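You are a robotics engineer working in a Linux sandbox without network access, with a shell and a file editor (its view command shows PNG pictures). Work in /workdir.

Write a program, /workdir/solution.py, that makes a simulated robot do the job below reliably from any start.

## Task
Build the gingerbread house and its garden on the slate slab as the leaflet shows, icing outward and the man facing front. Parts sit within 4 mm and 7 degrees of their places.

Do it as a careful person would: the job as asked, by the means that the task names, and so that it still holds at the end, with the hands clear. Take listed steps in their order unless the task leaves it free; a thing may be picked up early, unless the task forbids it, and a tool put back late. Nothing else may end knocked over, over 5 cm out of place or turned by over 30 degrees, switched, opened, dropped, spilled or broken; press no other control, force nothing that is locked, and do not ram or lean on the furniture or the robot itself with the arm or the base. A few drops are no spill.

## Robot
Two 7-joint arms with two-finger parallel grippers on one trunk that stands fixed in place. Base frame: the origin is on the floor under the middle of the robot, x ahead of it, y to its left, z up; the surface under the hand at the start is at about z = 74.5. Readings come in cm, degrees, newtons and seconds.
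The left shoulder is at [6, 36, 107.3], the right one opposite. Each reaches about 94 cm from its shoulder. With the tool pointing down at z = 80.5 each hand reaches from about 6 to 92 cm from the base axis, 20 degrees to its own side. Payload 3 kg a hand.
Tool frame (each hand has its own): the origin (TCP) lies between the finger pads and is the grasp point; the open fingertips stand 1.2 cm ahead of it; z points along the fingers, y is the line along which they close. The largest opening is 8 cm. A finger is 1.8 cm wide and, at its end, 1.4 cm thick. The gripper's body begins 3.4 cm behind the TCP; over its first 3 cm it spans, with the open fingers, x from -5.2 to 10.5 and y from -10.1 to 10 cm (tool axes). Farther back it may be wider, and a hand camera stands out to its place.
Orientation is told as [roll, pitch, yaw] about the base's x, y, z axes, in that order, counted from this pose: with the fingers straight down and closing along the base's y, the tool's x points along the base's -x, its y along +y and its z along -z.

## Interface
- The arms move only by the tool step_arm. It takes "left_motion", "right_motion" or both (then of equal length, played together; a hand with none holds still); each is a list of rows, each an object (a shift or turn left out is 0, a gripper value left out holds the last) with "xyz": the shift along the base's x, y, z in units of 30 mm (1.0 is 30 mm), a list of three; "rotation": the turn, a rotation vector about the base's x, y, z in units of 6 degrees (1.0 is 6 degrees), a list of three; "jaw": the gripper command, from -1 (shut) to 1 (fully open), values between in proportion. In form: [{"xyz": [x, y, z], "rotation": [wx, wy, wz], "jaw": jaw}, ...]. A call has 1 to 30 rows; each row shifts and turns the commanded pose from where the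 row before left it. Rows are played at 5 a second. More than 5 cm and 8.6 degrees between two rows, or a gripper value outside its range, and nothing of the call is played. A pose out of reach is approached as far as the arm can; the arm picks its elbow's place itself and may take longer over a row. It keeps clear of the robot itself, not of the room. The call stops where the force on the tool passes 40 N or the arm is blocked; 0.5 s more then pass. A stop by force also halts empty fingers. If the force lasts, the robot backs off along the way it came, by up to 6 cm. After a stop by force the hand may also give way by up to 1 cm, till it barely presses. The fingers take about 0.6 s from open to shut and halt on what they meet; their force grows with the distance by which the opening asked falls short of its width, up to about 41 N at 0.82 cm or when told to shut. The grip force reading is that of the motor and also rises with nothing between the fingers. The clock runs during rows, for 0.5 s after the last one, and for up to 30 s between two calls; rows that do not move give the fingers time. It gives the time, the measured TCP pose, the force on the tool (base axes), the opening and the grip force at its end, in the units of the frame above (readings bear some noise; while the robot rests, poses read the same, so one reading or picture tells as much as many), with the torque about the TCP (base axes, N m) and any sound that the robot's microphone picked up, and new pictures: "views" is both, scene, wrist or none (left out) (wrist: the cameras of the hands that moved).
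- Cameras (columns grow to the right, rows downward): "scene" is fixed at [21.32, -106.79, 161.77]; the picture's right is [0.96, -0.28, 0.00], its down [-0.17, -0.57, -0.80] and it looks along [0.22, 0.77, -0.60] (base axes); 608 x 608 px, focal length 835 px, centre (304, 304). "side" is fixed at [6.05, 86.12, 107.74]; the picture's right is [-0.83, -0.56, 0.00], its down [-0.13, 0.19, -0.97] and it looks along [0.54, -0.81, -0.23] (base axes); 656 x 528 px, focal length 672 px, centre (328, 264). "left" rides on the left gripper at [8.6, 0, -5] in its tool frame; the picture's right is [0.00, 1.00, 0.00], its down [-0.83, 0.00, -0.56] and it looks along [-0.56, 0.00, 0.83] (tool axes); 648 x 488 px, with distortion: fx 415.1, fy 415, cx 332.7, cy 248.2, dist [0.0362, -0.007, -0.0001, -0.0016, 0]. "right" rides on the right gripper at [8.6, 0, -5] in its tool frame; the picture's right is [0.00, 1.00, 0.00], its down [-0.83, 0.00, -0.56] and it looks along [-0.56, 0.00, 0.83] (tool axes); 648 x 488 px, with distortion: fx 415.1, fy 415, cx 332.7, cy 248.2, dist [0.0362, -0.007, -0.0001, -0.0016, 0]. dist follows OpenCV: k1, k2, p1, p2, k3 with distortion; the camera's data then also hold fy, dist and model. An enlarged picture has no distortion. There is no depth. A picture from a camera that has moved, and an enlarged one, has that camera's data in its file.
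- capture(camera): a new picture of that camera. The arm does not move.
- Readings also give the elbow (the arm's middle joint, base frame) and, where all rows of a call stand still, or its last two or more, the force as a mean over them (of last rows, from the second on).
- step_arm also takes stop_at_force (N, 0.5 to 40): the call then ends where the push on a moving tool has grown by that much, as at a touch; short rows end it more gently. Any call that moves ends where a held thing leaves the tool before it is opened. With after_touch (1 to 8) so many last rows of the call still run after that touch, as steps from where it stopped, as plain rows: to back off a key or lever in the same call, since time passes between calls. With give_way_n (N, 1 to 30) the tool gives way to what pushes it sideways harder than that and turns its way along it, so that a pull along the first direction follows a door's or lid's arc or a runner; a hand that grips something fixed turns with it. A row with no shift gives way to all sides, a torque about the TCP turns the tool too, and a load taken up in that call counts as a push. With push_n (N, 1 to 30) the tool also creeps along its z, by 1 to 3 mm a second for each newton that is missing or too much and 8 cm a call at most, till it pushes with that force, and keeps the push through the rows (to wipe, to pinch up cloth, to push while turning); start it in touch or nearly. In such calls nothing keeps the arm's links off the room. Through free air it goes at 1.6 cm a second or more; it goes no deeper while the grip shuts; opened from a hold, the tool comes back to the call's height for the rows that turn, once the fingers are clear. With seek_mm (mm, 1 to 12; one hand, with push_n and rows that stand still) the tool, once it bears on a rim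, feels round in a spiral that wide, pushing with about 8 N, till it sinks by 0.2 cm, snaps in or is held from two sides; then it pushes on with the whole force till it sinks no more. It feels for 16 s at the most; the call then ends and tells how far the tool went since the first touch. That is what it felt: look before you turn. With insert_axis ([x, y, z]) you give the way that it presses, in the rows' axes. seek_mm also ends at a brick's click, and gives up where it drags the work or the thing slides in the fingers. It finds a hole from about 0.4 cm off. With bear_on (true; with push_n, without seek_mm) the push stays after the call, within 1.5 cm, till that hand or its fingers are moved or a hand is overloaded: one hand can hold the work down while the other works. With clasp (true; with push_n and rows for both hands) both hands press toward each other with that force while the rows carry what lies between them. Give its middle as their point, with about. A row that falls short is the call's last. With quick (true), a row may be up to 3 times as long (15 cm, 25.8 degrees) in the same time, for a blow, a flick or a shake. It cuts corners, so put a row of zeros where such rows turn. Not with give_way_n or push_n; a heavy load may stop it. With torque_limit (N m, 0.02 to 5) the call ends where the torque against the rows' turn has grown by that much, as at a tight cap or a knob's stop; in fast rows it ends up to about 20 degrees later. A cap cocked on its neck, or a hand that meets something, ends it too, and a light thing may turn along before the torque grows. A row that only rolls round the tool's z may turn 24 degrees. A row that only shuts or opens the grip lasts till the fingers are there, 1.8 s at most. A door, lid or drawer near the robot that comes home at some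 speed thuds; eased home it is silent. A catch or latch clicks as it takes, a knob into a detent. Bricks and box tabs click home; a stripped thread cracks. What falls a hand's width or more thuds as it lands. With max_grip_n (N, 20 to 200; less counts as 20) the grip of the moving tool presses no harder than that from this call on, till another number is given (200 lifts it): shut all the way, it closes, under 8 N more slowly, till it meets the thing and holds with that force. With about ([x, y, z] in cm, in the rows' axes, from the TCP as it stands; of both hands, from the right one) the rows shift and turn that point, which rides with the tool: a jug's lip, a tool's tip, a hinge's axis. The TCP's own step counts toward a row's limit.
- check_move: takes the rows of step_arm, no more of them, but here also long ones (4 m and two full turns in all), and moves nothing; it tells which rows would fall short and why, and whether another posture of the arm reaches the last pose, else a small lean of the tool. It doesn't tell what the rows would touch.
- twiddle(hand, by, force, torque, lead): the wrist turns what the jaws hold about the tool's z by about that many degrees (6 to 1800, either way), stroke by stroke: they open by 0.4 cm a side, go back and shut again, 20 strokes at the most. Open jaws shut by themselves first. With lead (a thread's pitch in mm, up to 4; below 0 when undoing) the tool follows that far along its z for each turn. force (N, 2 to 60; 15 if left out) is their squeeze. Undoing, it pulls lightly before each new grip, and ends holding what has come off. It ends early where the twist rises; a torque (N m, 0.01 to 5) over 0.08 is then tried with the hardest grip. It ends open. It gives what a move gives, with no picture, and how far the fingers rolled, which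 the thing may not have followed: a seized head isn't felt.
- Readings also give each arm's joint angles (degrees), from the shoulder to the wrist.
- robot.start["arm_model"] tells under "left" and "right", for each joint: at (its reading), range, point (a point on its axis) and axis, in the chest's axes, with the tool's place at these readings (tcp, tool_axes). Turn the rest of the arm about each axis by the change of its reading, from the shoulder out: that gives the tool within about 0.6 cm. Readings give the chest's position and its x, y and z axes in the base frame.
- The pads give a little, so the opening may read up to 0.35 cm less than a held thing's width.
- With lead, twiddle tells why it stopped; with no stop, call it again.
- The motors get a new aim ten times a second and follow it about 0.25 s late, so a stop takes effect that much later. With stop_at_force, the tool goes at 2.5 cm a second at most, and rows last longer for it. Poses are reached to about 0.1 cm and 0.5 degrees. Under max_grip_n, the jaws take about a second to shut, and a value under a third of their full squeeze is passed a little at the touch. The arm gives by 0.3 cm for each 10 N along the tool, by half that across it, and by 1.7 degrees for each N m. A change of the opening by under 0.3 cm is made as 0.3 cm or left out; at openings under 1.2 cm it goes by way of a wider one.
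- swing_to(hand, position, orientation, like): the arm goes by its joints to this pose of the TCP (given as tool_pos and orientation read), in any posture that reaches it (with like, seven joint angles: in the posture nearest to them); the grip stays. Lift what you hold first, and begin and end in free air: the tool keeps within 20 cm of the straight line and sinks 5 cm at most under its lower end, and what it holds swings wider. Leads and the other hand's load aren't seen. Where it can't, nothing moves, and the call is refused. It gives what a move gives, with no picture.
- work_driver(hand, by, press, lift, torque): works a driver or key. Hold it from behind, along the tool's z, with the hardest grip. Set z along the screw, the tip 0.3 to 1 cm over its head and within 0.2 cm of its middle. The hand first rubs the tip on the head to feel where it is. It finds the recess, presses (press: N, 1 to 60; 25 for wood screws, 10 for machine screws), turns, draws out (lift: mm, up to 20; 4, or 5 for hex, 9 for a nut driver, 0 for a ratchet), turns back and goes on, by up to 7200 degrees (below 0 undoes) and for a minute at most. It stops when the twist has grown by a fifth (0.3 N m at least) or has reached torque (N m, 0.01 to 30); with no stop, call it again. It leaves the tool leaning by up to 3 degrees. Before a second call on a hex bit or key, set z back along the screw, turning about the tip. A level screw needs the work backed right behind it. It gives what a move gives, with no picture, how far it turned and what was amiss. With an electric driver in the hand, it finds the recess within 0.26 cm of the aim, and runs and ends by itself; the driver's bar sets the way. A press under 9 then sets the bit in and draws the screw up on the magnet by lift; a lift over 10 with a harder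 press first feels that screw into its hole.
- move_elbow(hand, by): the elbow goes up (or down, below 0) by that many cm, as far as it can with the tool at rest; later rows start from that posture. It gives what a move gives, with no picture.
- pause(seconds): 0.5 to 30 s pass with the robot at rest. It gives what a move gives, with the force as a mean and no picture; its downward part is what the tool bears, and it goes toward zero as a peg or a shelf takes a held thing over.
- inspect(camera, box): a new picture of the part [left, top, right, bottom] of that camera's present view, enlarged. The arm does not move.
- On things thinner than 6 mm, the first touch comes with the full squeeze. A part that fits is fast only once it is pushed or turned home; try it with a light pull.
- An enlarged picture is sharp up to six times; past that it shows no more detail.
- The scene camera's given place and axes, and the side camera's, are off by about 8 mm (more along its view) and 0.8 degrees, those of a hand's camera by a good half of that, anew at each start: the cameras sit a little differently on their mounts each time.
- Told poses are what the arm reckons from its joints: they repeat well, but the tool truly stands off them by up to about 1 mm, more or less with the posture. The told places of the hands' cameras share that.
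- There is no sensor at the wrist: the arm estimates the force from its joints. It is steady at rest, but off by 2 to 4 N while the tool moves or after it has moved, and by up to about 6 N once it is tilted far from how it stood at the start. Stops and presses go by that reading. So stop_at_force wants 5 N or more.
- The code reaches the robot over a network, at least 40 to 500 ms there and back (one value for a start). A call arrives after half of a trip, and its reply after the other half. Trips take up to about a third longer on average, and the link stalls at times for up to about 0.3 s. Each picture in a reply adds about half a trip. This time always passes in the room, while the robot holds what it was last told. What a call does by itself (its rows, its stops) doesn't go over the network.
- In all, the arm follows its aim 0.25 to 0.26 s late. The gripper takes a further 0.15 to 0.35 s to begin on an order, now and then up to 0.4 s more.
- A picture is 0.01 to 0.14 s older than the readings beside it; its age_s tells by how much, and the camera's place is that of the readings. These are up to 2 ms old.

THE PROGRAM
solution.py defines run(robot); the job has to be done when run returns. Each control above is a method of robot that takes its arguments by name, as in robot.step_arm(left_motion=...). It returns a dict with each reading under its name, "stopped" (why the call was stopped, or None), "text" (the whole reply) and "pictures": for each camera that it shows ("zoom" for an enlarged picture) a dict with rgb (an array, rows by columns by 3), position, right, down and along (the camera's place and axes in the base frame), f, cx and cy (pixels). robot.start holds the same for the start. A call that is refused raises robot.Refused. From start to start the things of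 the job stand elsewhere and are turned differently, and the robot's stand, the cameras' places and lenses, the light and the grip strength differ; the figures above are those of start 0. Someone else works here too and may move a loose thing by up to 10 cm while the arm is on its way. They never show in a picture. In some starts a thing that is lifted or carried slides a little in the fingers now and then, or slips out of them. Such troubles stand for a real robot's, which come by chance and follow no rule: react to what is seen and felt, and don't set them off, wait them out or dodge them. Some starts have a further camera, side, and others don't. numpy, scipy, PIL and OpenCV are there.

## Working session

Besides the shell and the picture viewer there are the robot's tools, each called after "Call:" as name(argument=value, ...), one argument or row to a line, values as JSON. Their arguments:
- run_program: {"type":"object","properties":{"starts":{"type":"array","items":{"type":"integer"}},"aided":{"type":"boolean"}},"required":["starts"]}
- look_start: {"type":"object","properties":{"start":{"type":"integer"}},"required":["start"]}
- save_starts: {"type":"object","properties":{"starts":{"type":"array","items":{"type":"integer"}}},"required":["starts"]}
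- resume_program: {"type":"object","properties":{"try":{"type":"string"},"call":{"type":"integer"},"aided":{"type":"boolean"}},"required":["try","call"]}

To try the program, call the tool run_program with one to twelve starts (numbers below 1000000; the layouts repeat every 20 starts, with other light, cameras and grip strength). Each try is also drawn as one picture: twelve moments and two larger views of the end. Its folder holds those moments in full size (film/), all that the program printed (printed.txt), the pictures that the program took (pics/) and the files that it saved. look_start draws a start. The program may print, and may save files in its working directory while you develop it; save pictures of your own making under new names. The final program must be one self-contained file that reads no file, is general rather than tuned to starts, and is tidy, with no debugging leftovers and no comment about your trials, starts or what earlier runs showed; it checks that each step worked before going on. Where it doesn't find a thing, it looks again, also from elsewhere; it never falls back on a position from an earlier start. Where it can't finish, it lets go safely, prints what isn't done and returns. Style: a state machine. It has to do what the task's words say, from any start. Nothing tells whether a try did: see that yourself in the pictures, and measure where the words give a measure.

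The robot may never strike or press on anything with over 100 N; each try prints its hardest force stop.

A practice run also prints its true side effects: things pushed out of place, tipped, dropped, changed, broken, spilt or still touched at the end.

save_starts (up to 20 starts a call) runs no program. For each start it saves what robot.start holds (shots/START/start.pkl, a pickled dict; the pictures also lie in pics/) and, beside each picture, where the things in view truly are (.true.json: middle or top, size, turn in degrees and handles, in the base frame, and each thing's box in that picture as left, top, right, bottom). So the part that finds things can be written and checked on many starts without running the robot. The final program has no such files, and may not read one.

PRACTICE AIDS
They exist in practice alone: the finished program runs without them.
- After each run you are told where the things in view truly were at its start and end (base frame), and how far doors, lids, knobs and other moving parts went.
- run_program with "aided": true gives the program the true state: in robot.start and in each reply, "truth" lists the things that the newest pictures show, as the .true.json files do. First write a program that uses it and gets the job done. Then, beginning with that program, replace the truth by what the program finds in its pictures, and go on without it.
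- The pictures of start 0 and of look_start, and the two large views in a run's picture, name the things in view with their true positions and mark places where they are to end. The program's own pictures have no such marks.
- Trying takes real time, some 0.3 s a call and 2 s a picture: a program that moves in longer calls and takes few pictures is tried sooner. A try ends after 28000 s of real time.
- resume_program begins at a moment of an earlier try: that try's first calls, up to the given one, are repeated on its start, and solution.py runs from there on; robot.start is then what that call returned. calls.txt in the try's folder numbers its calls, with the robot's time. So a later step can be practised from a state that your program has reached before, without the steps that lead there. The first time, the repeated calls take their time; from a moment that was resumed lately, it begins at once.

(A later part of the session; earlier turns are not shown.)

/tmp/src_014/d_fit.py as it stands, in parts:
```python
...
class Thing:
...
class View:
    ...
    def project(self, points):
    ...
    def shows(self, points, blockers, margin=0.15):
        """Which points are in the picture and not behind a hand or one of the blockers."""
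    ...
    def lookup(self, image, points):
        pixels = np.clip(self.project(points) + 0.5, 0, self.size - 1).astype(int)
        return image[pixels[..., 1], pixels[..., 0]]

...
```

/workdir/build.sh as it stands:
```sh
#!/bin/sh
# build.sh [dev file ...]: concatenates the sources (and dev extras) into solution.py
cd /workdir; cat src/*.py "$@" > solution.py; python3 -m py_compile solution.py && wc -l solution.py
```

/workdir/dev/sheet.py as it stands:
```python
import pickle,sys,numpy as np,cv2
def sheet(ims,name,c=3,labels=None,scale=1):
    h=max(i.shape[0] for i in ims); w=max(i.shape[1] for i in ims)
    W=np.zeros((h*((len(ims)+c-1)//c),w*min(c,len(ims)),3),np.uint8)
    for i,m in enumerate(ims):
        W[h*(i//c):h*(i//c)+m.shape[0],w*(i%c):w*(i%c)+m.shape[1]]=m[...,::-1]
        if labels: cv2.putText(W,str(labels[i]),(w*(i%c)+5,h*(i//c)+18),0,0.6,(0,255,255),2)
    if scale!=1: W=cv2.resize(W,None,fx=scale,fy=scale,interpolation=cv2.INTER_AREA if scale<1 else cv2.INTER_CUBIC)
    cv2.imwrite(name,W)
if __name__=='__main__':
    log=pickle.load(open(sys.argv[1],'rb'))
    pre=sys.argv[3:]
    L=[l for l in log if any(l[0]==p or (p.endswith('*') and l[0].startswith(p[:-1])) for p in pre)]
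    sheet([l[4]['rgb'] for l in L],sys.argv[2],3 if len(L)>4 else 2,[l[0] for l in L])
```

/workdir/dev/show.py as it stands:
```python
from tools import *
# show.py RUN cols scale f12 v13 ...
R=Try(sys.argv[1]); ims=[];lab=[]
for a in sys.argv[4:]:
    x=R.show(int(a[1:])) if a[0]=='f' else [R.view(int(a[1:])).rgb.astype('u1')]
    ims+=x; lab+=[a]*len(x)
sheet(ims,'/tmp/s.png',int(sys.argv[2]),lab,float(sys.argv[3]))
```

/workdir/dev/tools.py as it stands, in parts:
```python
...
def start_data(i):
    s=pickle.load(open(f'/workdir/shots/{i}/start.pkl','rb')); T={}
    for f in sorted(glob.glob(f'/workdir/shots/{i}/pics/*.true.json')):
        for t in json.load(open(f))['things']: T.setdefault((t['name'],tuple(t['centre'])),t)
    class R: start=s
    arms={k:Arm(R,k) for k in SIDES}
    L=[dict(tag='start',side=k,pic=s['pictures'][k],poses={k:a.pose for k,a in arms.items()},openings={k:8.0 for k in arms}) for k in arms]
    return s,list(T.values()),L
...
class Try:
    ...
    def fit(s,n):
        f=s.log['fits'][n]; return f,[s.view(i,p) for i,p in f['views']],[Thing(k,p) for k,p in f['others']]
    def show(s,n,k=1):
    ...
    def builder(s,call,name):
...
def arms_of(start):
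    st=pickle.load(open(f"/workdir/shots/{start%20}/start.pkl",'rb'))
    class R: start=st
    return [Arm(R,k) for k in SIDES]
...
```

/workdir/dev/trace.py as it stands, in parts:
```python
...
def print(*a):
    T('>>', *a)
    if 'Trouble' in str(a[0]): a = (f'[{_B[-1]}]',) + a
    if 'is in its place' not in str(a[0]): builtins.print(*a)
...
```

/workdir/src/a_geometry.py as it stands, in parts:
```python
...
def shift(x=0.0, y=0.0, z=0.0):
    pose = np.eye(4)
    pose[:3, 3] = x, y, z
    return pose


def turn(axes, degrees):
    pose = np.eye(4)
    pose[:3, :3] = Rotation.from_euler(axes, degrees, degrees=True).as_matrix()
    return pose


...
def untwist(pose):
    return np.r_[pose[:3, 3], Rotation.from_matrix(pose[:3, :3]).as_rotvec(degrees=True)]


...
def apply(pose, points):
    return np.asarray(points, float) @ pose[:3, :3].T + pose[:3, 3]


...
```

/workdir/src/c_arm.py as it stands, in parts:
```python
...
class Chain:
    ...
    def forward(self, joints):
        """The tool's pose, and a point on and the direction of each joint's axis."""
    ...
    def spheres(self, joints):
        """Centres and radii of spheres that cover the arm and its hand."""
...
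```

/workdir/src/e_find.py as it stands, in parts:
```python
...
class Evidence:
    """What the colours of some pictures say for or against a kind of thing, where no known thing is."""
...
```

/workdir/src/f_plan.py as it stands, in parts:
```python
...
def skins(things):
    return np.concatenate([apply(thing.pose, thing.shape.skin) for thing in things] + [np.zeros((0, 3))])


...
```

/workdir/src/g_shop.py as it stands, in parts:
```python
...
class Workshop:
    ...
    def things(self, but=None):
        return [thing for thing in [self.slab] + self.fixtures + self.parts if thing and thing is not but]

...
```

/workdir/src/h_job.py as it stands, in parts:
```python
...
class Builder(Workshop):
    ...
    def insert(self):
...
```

View /workdir/runs/018_start28/film.png

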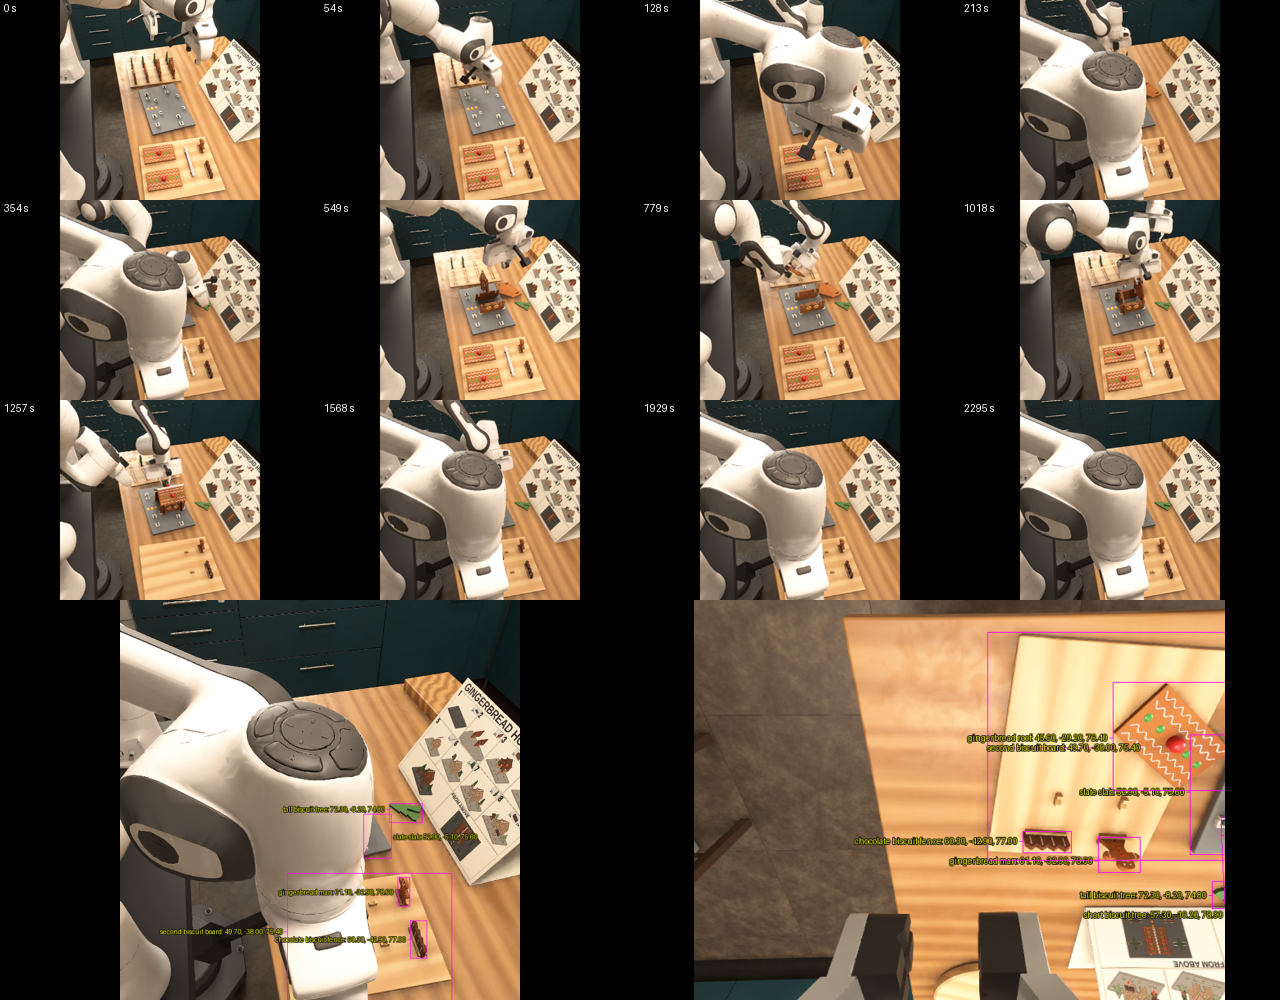

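```bash
cd /workdir && export PYTHONPATH=dev:$PYTHONPATH && ./build.sh >/dev/null; cat dev/lib.py | head -20; python3 - <<'EOF'
from tools import *
R=Try('018_start28'); B=R.builder(650,'search') if 0 else None
S=[x for x in R.log['states'] if x['name']=='recover' and 640<x['call']<652][0]
B=R.builder(S['call'],'recover'); a=B.arms[0]
print(a.joints, untwist(a.pose))
c,r=a.chain.spheres(a.joints)
for t in B.things():
    p=skins([t]); d=np.linalg.norm(c[:,None]-p,axis=2).min(1)
    if (d-r).min()<4: print(t.kind,(d-r).round(1))
print(a.chain.forward(a.joints)[1].round(1))
# least link clearance in all logged states of the good runs
import glob
for run in sorted(glob.glob('runs/016_*')):
    R=Try(run.split('/')[1]); arms=arms_of(int(run.split('start')[1])); out=[]
    for S in R.log['states']:
        if S['slab'] is None or not S['parts']: continue
        for a,d in zip(arms,S['arms']):
            c,r=a.chain.spheres(d['joints']); c,r=c[:14],r[:14]
            P=skins([Thing(k,p) for i,(k,p) in enumerate(S['parts']) if i not in [x['held'] for x in S['arms']]])
            L=skins([Thing(*S['fixtures'][0])])
            out.append(((np.linalg.norm(c[:,None]-P[::5],axis=2).min(1)-r).min(),(np.linalg.norm(c[:,None]-L,axis=2).min(1)-r).min(),S['name'],S['step']))
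    print(run,[ (round(x[0],1),x[2],x[3]) for x in sorted(out)[:2]], round(min(x[1] for x in out),1))
EOF
grep -B12 "did not close" runs/018_start20/trace.txt | cut -c1-200;  grep -B8 "did not close" runs/018_start16/trace.txt | cut -c1-200; grep -B8 "met something" runs/018_start16/trace.txt runs/018_start26/trace.txt | cut -c1-260
```

```text
import glob,sys,pickle,json
sys.path.insert(0,'/workdir/dev')
from sheet import sheet
for _f in sorted(glob.glob('/workdir/src/*.py')): exec(compile(open(_f).read(),_f,'exec'))
np.set_printoptions(precision=2,suppress=True,linewidth=160)
[  34.2   64.2    2.    68.1  -19.4   23.3 -149.2] [ 73.13 -12.13  78.78 167.9  -29.55  38.9 ]
leaflet [71.5 65.4 59.5 53.9 48.5 48.5 43.  37.4 31.9 26.3 20.8 15.3 15.3 12.6 12.6  8.4  4.3  2.4  6.7 -0.3  0.8]
plain gable [61.2 54.4 48.1 42.3 37.2 37.2 30.8 24.3 17.9 11.6  5.5  0.3  0.3  5.   5.   2.8  2.5  7.8  5.4 13.6  7.3]
tall tree [75.3 68.7 62.4 56.5 51.2 51.2 44.8 38.5 32.2 26.  20.  14.3 14.3 16.  16.  10.8  5.7  5.4  7.9  9.4  0.8]
roof [53.4 47.  41.  35.8 31.1 31.1 25.  19.1 13.6  8.4  3.6 -0.4 -0.4  4.3  4.3  1.8  2.2  6.4  9.9 13.5  9.7]
roof [55.9 49.1 42.6 36.8 31.8 31.8 25.6 19.7 14.2  9.3  4.6 -0.  -0.   3.9  3.9  1.2  0.8  6.3  4.7 12.   6. ]
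wall [60.7 54.2 48.2 42.7 38.1 38.1 32.1 26.4 20.9 16.1 11.4  6.7  6.7  8.9  8.9  4.8  2.3  7.6  6.1 13.   6.2]
stick [55.3 48.4 41.9 36.  30.9 30.9 24.8 18.9 13.3  8.4  3.7 -0.9 -0.9  3.4  3.4  1.   1.8  6.4  9.4 13.1  9.6]
[[  6.   36.  107.3]
 [  6.   36.  107.3]
 [ 29.5  20.  121.1]
 [ 32.3  17.8 113.6]
 [ 59.8  -2.3  93.9]
 [ 59.8  -2.3  93.9]
 [ 69.  -10.5  87.7]]
runs/016_start14 [(np.float64(8.8), 'release', 7), (np.float64(8.8), 'release', 12)] 7.0
runs/016_start16 [(np.float64(9.2), 'release', 12), (np.float64(9.4), 'release', 7)] 8.7
runs/016_start20 [(np.float64(8.9), 'release', 12), (np.float64(9.9), 'release', 11)] 6.5
runs/016_start23 [(np.float64(7.5), 'carry', 12), (np.float64(7.5), 'take_over', 12)] 5.1
runs/016_start24 [(np.float64(8.7), 'release', 12), (np.float64(9.2), 'release', 11)] 6.1
runs/016_start25 [(np.float64(8.9), 'release', 12), (np.float64(9.8), 'release', 11)] 8.9
runs/016_start26 [(np.float64(8.1), 'release', 7), (np.float64(8.4), 'check', 7)] 10.7
runs/016_start27 [(np.float64(7.9), 'release', 7), (np.float64(8.8), 'check', 7)] 9.3
runs/016_start28 [(np.float64(8.8), 'release', 12), (np.float64(10.0), 'release', 11)] 13.4
runs/016_start29 [(np.float64(9.0), 'release', 11), (np.float64(9.1), 'release', 12)] 9.2
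runs/016_start30 [(np.float64(8.7), 'release', 12), (np.float64(9.1), 'release', 11)] 9.1
runs/016_start31 [(np.float64(9.0), 'release', 12), (np.float64(9.9), 'release', 11)] 9.8
runs/018_start16/trace.txt-   fit#131 slab v[84, 85] agree 0.60 seen 409 [ 0.06  0.21  0.01 -0.01  0.05 -0.08]
runs/018_start16/trace.txt-   fit#132 roof v[85] agree 0.81 seen 454 [ 0.04 -0.23 -0.06  0.18 -0.04  0.04]
runs/018_start16/trace.txt-decide [left roof] call 279 t 439.7 real 594
runs/018_start16/trace.txt-   transfer left [-0.22  0.    2.32] w 1.7 tilt 15 25 drop 0.05 cost 2.2 2s
runs/018_start16/trace.txt-reach [left roof] call 279 t 439.7 real 597
runs/018_start16/trace.txt-   fit#133 roof v[86] agree 0.26 seen 374 [-0.22 -0.6  -0.01 -0.01  0.04 -0.18]
runs/018_start16/trace.txt-grasp [left roof] call 284 t 448.8 real 604
runs/018_start16/trace.txt-   STOP left stopped in row 8 (left hand): the force on the tool changed by as much as was asked; the c [] [-0.1, -0.6, 0.1] left to go [ 0.03 -0.19 -1.02] w 3.26
runs/018_start16/trace.txt:>> Trouble: the fingers met something at the roof
--
runs/018_start26/trace.txt-   fit#330 wall v[100] agree 0.18 seen 250 [-0.03 -0.07  0.12  0.32  0.76  0.08]
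runs/018_start26/trace.txt-decide [left wall] call 297 t 705.4 real 862
runs/018_start26/trace.txt-   transfer NO PLAN 0s
runs/018_start26/trace.txt-   relay left [-5.05  1.04  3.  ] w 6.0 tilt 1 False drop 0.0 cost 9.6 2s
runs/018_start26/trace.txt-reach [left wall] call 297 t 705.4 real 864
runs/018_start26/trace.txt-   fit#331 wall v[101] agree 0.66 seen 119 [-0.19  0.12 -0.02 -0.68  0.11  0.11]
runs/018_start26/trace.txt-grasp [left wall] call 301 t 719.7 real 875
runs/018_start26/trace.txt-   STOP left stopped in row 8 (left hand): the force on the tool changed by as much as was asked; the c [] [-1.1, -0.3, 1.0] left to go [-0.11  0.03 -1.65] w 7.62
runs/018_start26/trace.txt:>> Trouble: the fingers met something at the wall
```

```bash
cd /workdir && export PYTHONPATH=dev:$PYTHONPATH && python3 - <<'EOF'
from tools import *
R=Try('018_start24'); f,V,O=R.fit(346)
E=Evidence('tall tree',V,O)
ims=[]
for v,m in zip(V,E.maps):
    g=np.clip(m['green']*200+100,0,255).astype('u1')
    ims.append(np.r_[v.rgb.astype('u1'),np.dstack([g]*3)])
cv2.imwrite('/tmp/s.png',cv2.resize(np.concatenate(ims,1),None,fx=.6,fy=.6,interpolation=cv2.INTER_AREA)[...,::-1])
import json
for i in (0,4,8):
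  for f in glob.glob(f'shots/{i}/pics/*.true.json'):
    for t in json.load(open(f))['things']:
        if 'leaflet' in t['name']: print(i,t)
EOF
```

```text
0 {'name': 'gingerbread leaflet', 'centre': [85.9, 0.6, 87.8], 'size': [42.0, 19.3, 26.5], 'yaw': -85.0, 'tilt': 0, 'foot_top_z': [74.5, 101.0], 'box': [92, 147, 326, 324]}
0 {'name': 'gingerbread leaflet', 'centre': [85.9, 0.6, 87.8], 'size': [42.0, 19.3, 26.5], 'yaw': -85.0, 'tilt': 0, 'foot_top_z': [74.5, 101.0], 'box': [382, 99, 608, 372]}
0 {'name': 'gingerbread leaflet', 'centre': [85.9, 0.6, 87.8], 'size': [42.0, 19.3, 26.5], 'yaw': -85.0, 'tilt': 0, 'foot_top_z': [74.5, 101.0], 'box': [104, 216, 617, 500]}
0 {'name': 'gingerbread leaflet', 'centre': [85.9, 0.6, 87.8], 'size': [42.0, 19.3, 26.5], 'yaw': -85.0, 'tilt': 0, 'foot_top_z': [74.5, 101.0], 'box': [-5, 358, 183, 472]}
8 {'name': 'gingerbread leaflet', 'centre': [86.7, -12.7, 87.8], 'size': [42.0, 19.3, 26.5], 'yaw': -90.0, 'tilt': 0, 'foot_top_z': [74.5, 101.0], 'box': [433, 120, 656, 360]}
8 {'name': 'gingerbread leaflet', 'centre': [86.7, -12.7, 87.8], 'size': [42.0, 19.3, 26.5], 'yaw': -90.0, 'tilt': 0, 'foot_top_z': [74.5, 101.0], 'box': [42, 28, 288, 317]}
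8 {'name': 'gingerbread leaflet', 'centre': [86.7, -12.7, 87.8], 'size': [42.0, 19.3, 26.5], 'yaw': -90.0, 'tilt': 0, 'foot_top_z': [74.5, 101.0], 'box': [185, 251, 668, 501]}
8 {'name': 'gingerbread leaflet', 'centre': [86.7, -12.7, 87.8], 'size': [42.0, 19.3, 26.5], 'yaw': -90.0, 'tilt': 0, 'foot_top_z': [74.5, 101.0], 'box': [-5, 225, 159, 465]}
```

View /tmp/s.png

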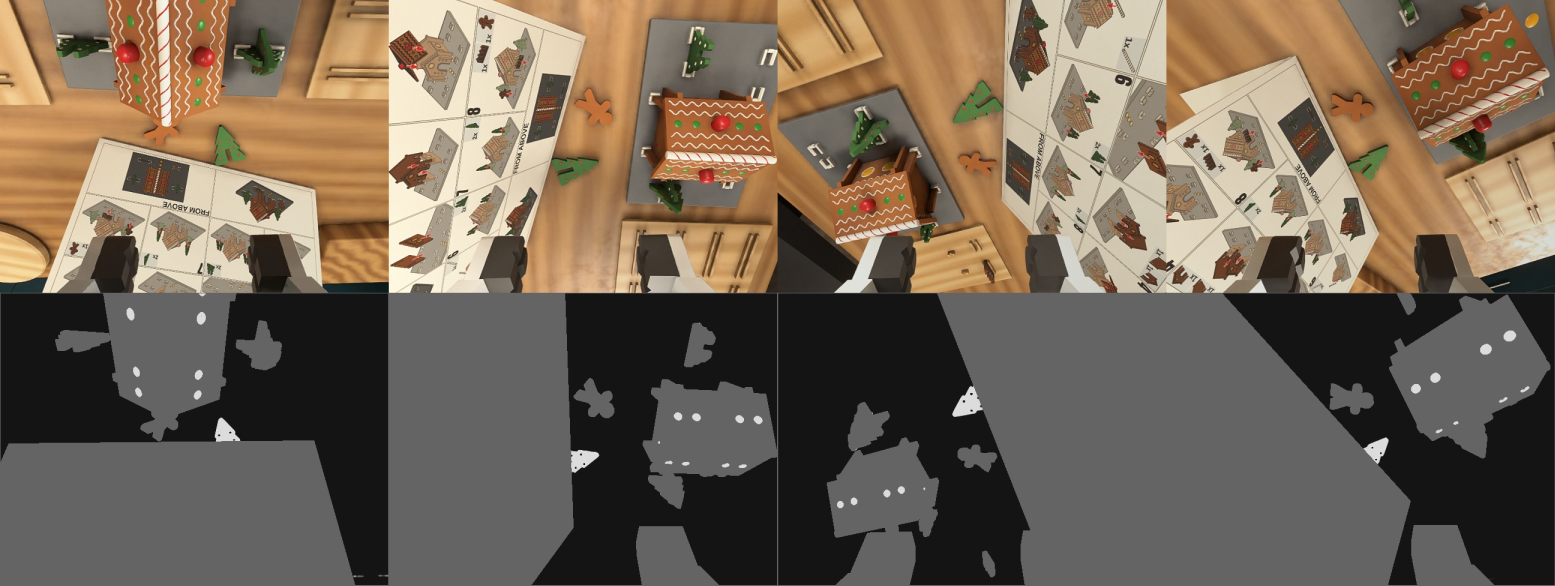

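```bash
cd /workdir && export PYTHONPATH=dev:$PYTHONPATH && grep -A9 "^decide \[fence" runs/018_start20/trace.txt | head -12 | cut -c1-200;  grep -A9 "^decide \[fence" runs/018_start16/trace.txt | head -10| cut -c1-200; grep -A25 "met something at the roof" runs/018_start16/trace.txt | grep "roof" | cut -c1-200; python3 - <<'EOF'
from tools import *
ims=[]
R=Try('018_start16'); ims+=R.show(132)+R.show(133)
for k in sorted(R.log['truth']):
    if 82<=k<=90: print(k,[(t['centre'],t['yaw'],t['tilt']) for t in R.log['truth'][k] if 'roof' in t['name']])
f=R.log['fits']; print(Thing('roof',f[132]['result']).middle, Thing('roof',f[133]['result']).middle)
R=Try('018_start26'); ims+=R.show(331)
for k in sorted(R.log['truth']):
    if 99<=k<=103: print(k,[(t['centre'],t['yaw'],t['tilt']) for t in R.log['truth'][k] if 'wall' in t['name']])
print(Thing('wall',R.log['fits'][331]['result']).middle)
ims=[cv2.resize(i,(648,488)) for i in ims]
cv2.imwrite('/tmp/s.png',np.concatenate(ims,1)[...,::-1])
EOF
```

```text
decide [fence] call 76 t 200.2 real 268
   fetch right [0.   0.   1.45] w 0.7 tilt 1 False drop 0.0 cost 2.1 5s
reach [fence] call 76 t 200.2 real 274
   fit#51 fence v[25] agree 0.82 seen 50 [-0.11  0.06 -0.01  0.11  0.01 -0.23]
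grasp [fence] call 80 t 214.8 real 284
   fit#52 fence v[26] agree 0.76 seen 28 [ 0.04  0.04  0.04 -0.06  0.06  0.03]
   closed 1.77
recover [fence] call 85 t 219.2 real 292
search [fence] call 87 t 229.9 real 298
   fit#53 slab v[27] agree 0.56 seen 144 [-0.01  0.17 -0.05  0.01  0.03  0.03]
--
decide [fence] call 489 t 968.2 real 1269
decide [fence] call 118 t 184.0 real 229
   fetch right [0.06 0.   2.04] w 0.7 tilt 15 False drop 0.0 cost 1.9 8s
reach [fence] call 118 t 184.0 real 237
   fit#48 fence v[23] agree 0.73 seen 45 [ 0.07  0.    0.04 -0.07  0.05  0.02]
grasp [fence] call 122 t 197.2 real 247
   fit#49 fence v[24] agree 0.69 seen 40 [-0.03  0.    0.    0.08  0.12 -0.19]
   closed 1.78
recover [fence] call 127 t 200.6 real 255
search [fence] call 129 t 209.9 real 259
   fit#50 slab v[25] agree 0.59 seen 142 [-0.03  0.2   0.02  0.01  0.02  0.07]
>> Trouble: the fingers met something at the roof
recover [left roof] call 286 t 452.0 real 607
search [left roof] call 288 t 457.6 real 613
   fit#150 roof v[87, 88, 89, 90] agree 0.66 seen 1045 [-0.03 -0.11 -0.21  0.51 -0.08 -0.11]
   fit#151 roof v[87, 88, 89, 90] agree 0.20 seen 1137 [-0.29 -0.8  -0.1  -0.14 -0.11 -0.1 ]
   identify#152 v[87, 88, 89, 90] 1/1 6s roof [ 38.  -38.6  76.2] up [ 0. -0.  1.]
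choose [left roof] call 297 t 480.6 real 642
locate [left roof] call 297 t 480.6 real 642
   fit#154 roof v[92] agree 0.77 seen 398 [-0.04 -0.01 -0.06  0.54 -0.38 -0.15]
82 [([35.3, -37.0, 76.4], -101.0, 0), ([35.8, -50.1, 76.4], 174.0, 0)]
83 [([35.3, -37.0, 76.4], -101.0, 0), ([35.8, -50.1, 76.4], 174.0, 0)]
84 [([35.3, -37.0, 76.4], -101.0, 0), ([35.8, -50.1, 76.4], 174.0, 0)]
85 [([35.3, -37.0, 76.4], -101.0, 0), ([35.8, -50.1, 76.4], 174.0, 0)]
86 [([38.0, -38.4, 76.4], -101.0, 0), ([35.8, -50.1, 76.4], 174.0, 0)]
87 [([38.0, -38.5, 76.4], -101.0, 0), ([35.8, -50.1, 76.4], 174.0, 0)]
88 [([38.0, -38.5, 76.4], -101.0, 0), ([35.8, -50.1, 76.4], 174.0, 0)]
89 [([38.0, -38.5, 76.4], -101.0, 0), ([35.8, -50.1, 76.4], 174.0, 0)]
90 [([38.0, -38.5, 76.4], -101.0, 0), ([35.8, -50.1, 76.4], 174.0, 0)]
[ 35.3  -37.19  76.35] [ 35.08 -37.79  76.34]
99 [([65.8, 18.0, 74.8], -89.0, 90), ([46.7, 31.2, 78.3], -86.0, 0)]
100 [([65.8, 18.0, 74.8], -89.0, 90), ([46.7, 31.2, 78.3], -86.0, 0)]
101 [([65.8, 18.0, 74.8], -89.0, 90), ([46.7, 31.2, 78.3], -86.0, 0)]
102 [([65.8, 18.0, 74.8], -89.0, 90), ([46.7, 31.2, 78.3], -86.0, 0)]
103 [([65.8, 18.0, 74.8], -89.0, 90), ([46.7, 31.2, 78.3], -86.0, 0)]
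[65.84 18.   74.88]
```

View /tmp/s.png

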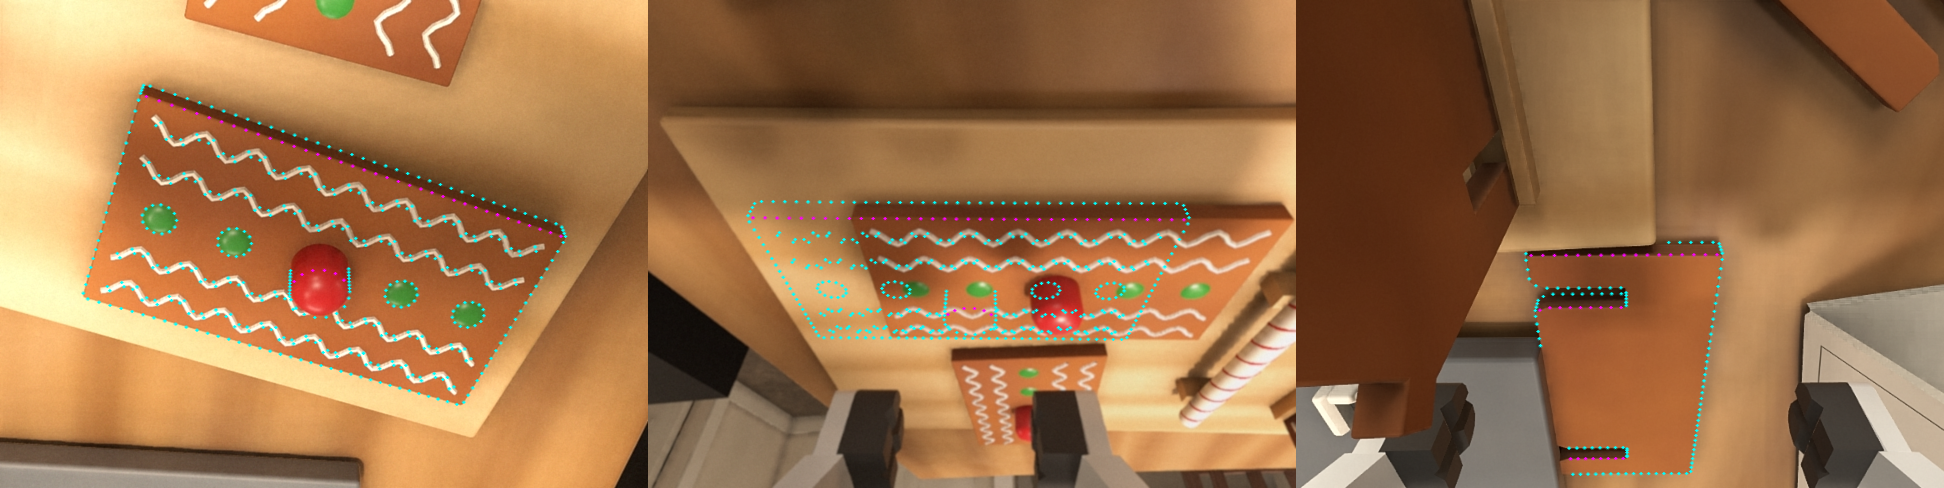

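```bash
cd /workdir && export PYTHONPATH=dev:$PYTHONPATH && python3 - <<'EOF'
import glob,re
rows=[]
for f in sorted(glob.glob('runs/01[468]_*/trace.txt')):
    st=''
    for l in open(f):
        m=re.match(r'(\w+) \[',l)
        if m: st=m.group(1)
        m=re.match(r'\s+fit#(\d+) (.*) v\[.*agree ([\d.]+) seen (\d+) (.*)',l)
        if m and st in('reach','grasp','drag'): rows.append((float(m.group(3)),int(m.group(4)),st,m.group(2),f[5:16],m.group(1),m.group(5)))
print(len(rows))
for r in sorted(rows)[:32]: print(r)
print('low seen', sum(r[1]<25 for r in rows))
EOF
python3 - <<'EOF'
from tools import *
# paper colour and the leaflet's place
for i in range(20):
    s,T,L=start_data(i)
    sl=[t for t in T if 'slab' in t['name']]; lf=[t for t in T if 'leaflet' in t['name']]
    if sl and lf: print(i, np.subtract(lf[0]['centre'],sl[0]['centre'])[:2], lf[0]['yaw'], lf[0]['size'], end=' | ')
EOF
```

```text
854
(0.0, 0, 'grasp', 'wall', '014_start24', '48', '[0. 0. 0. 0. 0. 0.]')
(0.03, 104, 'grasp', 'fence', '014_start16', '322', '[-0.16 -0.04 -0.    0.17  0.06  0.58]')
(0.04, 393, 'reach', 'roof', '016_start14', '93', '[-0.57  0.05  0.13  0.57  0.07 -0.38]')
(0.26, 374, 'reach', 'roof', '018_start16', '133', '[-0.22 -0.6  -0.01 -0.01  0.04 -0.18]')
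(0.29, 126, 'drag', 'wall', '018_start26', '222', '[-0.21  0.03 -0.03  0.01 -0.07  0.09]')
(0.39, 68, 'reach', 'door gable', '016_start29', '53', '[-0.02 -0.08  0.09 -0.14  0.18 -0.18]')
(0.4, 68, 'reach', 'door gable', '018_start29', '53', '[ 0.05 -0.04  0.1  -0.13  0.25 -0.06]')
(0.41, 68, 'reach', 'door gable', '016_start25', '53', '[-0.02  0.02  0.01 -0.12  0.39 -0.18]')
(0.41, 72, 'reach', 'man', '016_start23', '191', '[ 0.17  0.12  0.01 -0.19 -0.09  0.36]')
(0.44, 99, 'reach', 'plain gable', '018_start28', '292', '[-0.04 -0.07 -0.02 -0.19  0.04 -0.14]')
(0.45, 56, 'grasp', 'door gable', '018_start28', '186', '[-0.    0.02 -0.03  0.   -0.05  0.01]')
(0.46, 68, 'reach', 'wall', '016_start29', '39', '[ 0.17 -0.14  0.08  0.31 -0.23  0.05]')
(0.46, 71, 'drag', 'stick', '018_start28', '428', '[-0.02 -0.05  0.15 -0.01 -1.2  -2.29]')
(0.46, 78, 'grasp', 'man', '016_start23', '192', '[ 0.03 -0.04 -0.08 -0.39 -0.04  0.18]')
(0.46, 98, 'drag', 'man', '018_start24', '156', '[-0.03  0.25 -0.07  0.14 -0.08  0.03]')
(0.47, 51, 'grasp', 'short tree', '016_start27', '140', '[ 0.04  0.01 -0.01 -0.12 -0.22  0.2 ]')
(0.47, 100, 'grasp', 'door gable', '018_start28', '228', '[-0.03 -0.01  0.03 -0.12 -0.01 -0.04]')
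(0.47, 101, 'drag', 'man', '018_start24', '130', '[-0.12 -0.49 -0.11  0.17 -0.09  0.35]')
(0.47, 212, 'reach', 'door gable', '018_start28', '227', '[ 0.09 -0.06 -0.16 -0.43  0.07  0.12]')
(0.48, 50, 'grasp', 'door gable', '016_start25', '54', '[ 0.01  0.01  0.   -0.08 -0.02 -0.01]')
(0.5, 45, 'reach', 'man', '016_start23', '196', '[-0.06 -0.02  0.07  0.08 -0.21  0.03]')
(0.5, 52, 'grasp', 'door gable', '018_start29', '54', '[ 0.01  0.05 -0.01  0.1  -0.   -0.06]')
(0.5, 110, 'reach', 'door gable', '018_start28', '185', '[ 0.08  0.03  0.05 -0.5   0.26 -0.14]')
(0.51, 17, 'grasp', 'wall', '016_start29', '40', '[ 0.   -0.05  0.05  0.17 -0.01  0.11]')
(0.51, 50, 'grasp', 'short tree', '018_start16', '195', '[-0.03 -0.04  0.03  0.27  0.06 -0.02]')
(0.51, 71, 'reach', 'tall tree', '018_start28', '50', '[-0.02 -0.07  0.08  0.42 -0.14 -0.16]')
(0.52, 46, 'grasp', 'short tree', '018_start26', '466', '[-0.   -0.    0.    0.06  0.07  0.31]')
(0.52, 50, 'grasp', 'short tree', '016_start30', '138', '[-0.02 -0.   -0.01  0.05  0.1  -0.04]')
(0.52, 59, 'grasp', 'tall tree', '018_start28', '51', '[ 0.    0.    0.04  0.22 -0.13 -0.22]')
(0.52, 193, 'reach', 'door gable', '018_start29', '163', '[-0.19 -0.11  0.06 -0.66 -0.23  0.2 ]')
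(0.52, 204, 'drag', 'door gable', '018_start29', '81', '[-0.03 -0.03  0.15 -0.42 -0.1   0.06]')
(0.53, 50, 'grasp', 'short tree', '016_start16', '120', '[-0.    0.01  0.01  0.21 -0.04 -0.01]')
low seen 6
0 [36.1 -3.3] -85.0 [42.0, 19.3, 26.5] | 3 [43.1  2.4] -94.0 [42.0, 19.3, 26.5] | 5 [37.9 -2.3] -92.0 [42.0, 19.3, 26.5] | 7 [36.9 -2.5] -87.0 [42.0, 19.3, 26.5] | 8 [33.8 -7.6] -90.0 [42.0, 19.3, 26.5] | 11 [34. -5.] -88.0 [42.0, 19.3, 26.5] | 13 [35.3  0. ] -85.0 [42.0, 19.3, 26.5] | 14 [37.9  3.8] -94.0 [42.0, 19.3, 26.5] | 16 [33.8 -0.7] -85.0 [42.0, 19.3, 26.5] | 17 [33.9  0.9] -87.0 [42.0, 19.3, 26.5] | 19 [36.7 -3.3] -94.0 [42.0, 19.3, 26.5] | 
```

```bash
cd /workdir && export PYTHONPATH=dev:$PYTHONPATH && python3 - <<'EOF'
from tools import *
R=Try('018_start24'); f,V,O=R.fit(346)
pose=shift(82.9,11.6,74.5)@turn('z',-107+90)@shift(-9.65)
ims=[]
for v in V:
    im=v.rgb.astype('u1').copy()
    P=[(0,0),(19.3,0),(13.4,26.5)]
    for s in (-21,21):
        pts=v.project(apply(pose,[(x,s,z) for x,z in P])).astype(np.int32); cv2.polylines(im,[pts],True,(0,255,255),1)
    for x,z in P:
        pts=v.project(apply(pose,[(x,s,z) for s in np.linspace(-21,21,8)])).astype(np.int32); cv2.polylines(im,[pts],False,(255,0,255),1)
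    ims.append(im)
    pts=apply(pose,[(u*13.4,s,u*26.5) for u in np.linspace(.02,.5,20) for s in np.linspace(-20,20,40)]); pts=pts[v.shows(pts,[])]
    t=v.lookup(v.tint-v.cast,pts); print(np.percentile(t,[10,30,50,70,90],axis=0).T)
cv2.imwrite('/tmp/s.png',np.r_[np.concatenate(ims[:2],1),np.concatenate(ims[2:],1)][...,::-1])
EOF
python3 dev/show.py 016_start28 4 0.5 v0 v1 v2 v3 v4 v5 v6 v7 v8 v9 v10 v11 v12 v13 v14 >/dev/null 2>&1 && cp /tmp/s.png /tmp/s2.png; python3 - <<'EOF'
import sys; sys.path.insert(0,'/workdir/dev')
from tools import *
R=Try('018_start24'); f,V,O=R.fit(346)
pose=shift(82.9,11.6,74.5)@turn('z',-107+90)@shift(-9.65)
ims=[]
for v in V:
    im=v.rgb.astype('u1').copy()
    P=[(0,0),(19.3,0),(13.4,26.5)]
    for s in (-21,21):
        pts=v.project(apply(pose,[(x,s,z) for x,z in P])).astype(np.int32); cv2.polylines(im,[pts],True,(0,255,255),1)
    for x,z in P:
        pts=v.project(apply(pose,[(x,s,z) for s in np.linspace(-21,21,8)])).astype(np.int32); cv2.polylines(im,[pts],False,(255,0,255),1)
    ims.append(im)
cv2.imwrite('/tmp/s.png',np.r_[np.concatenate(ims[:2],1),np.concatenate(ims[2:],1)][...,::-1])
EOF
```

```text
[[-0.    0.01  0.02  0.03  0.22]
 [ 0.03  0.04  0.05  0.07  0.25]]
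[[0.01 0.02 0.03 0.05 0.26]
 [0.04 0.05 0.06 0.08 0.3 ]]
[[0.   0.01 0.03 0.05 0.24]
 [0.04 0.05 0.06 0.08 0.29]]
[[-0.    0.01  0.02  0.04  0.26]
 [ 0.03  0.04  0.06  0.07  0.31]]
```

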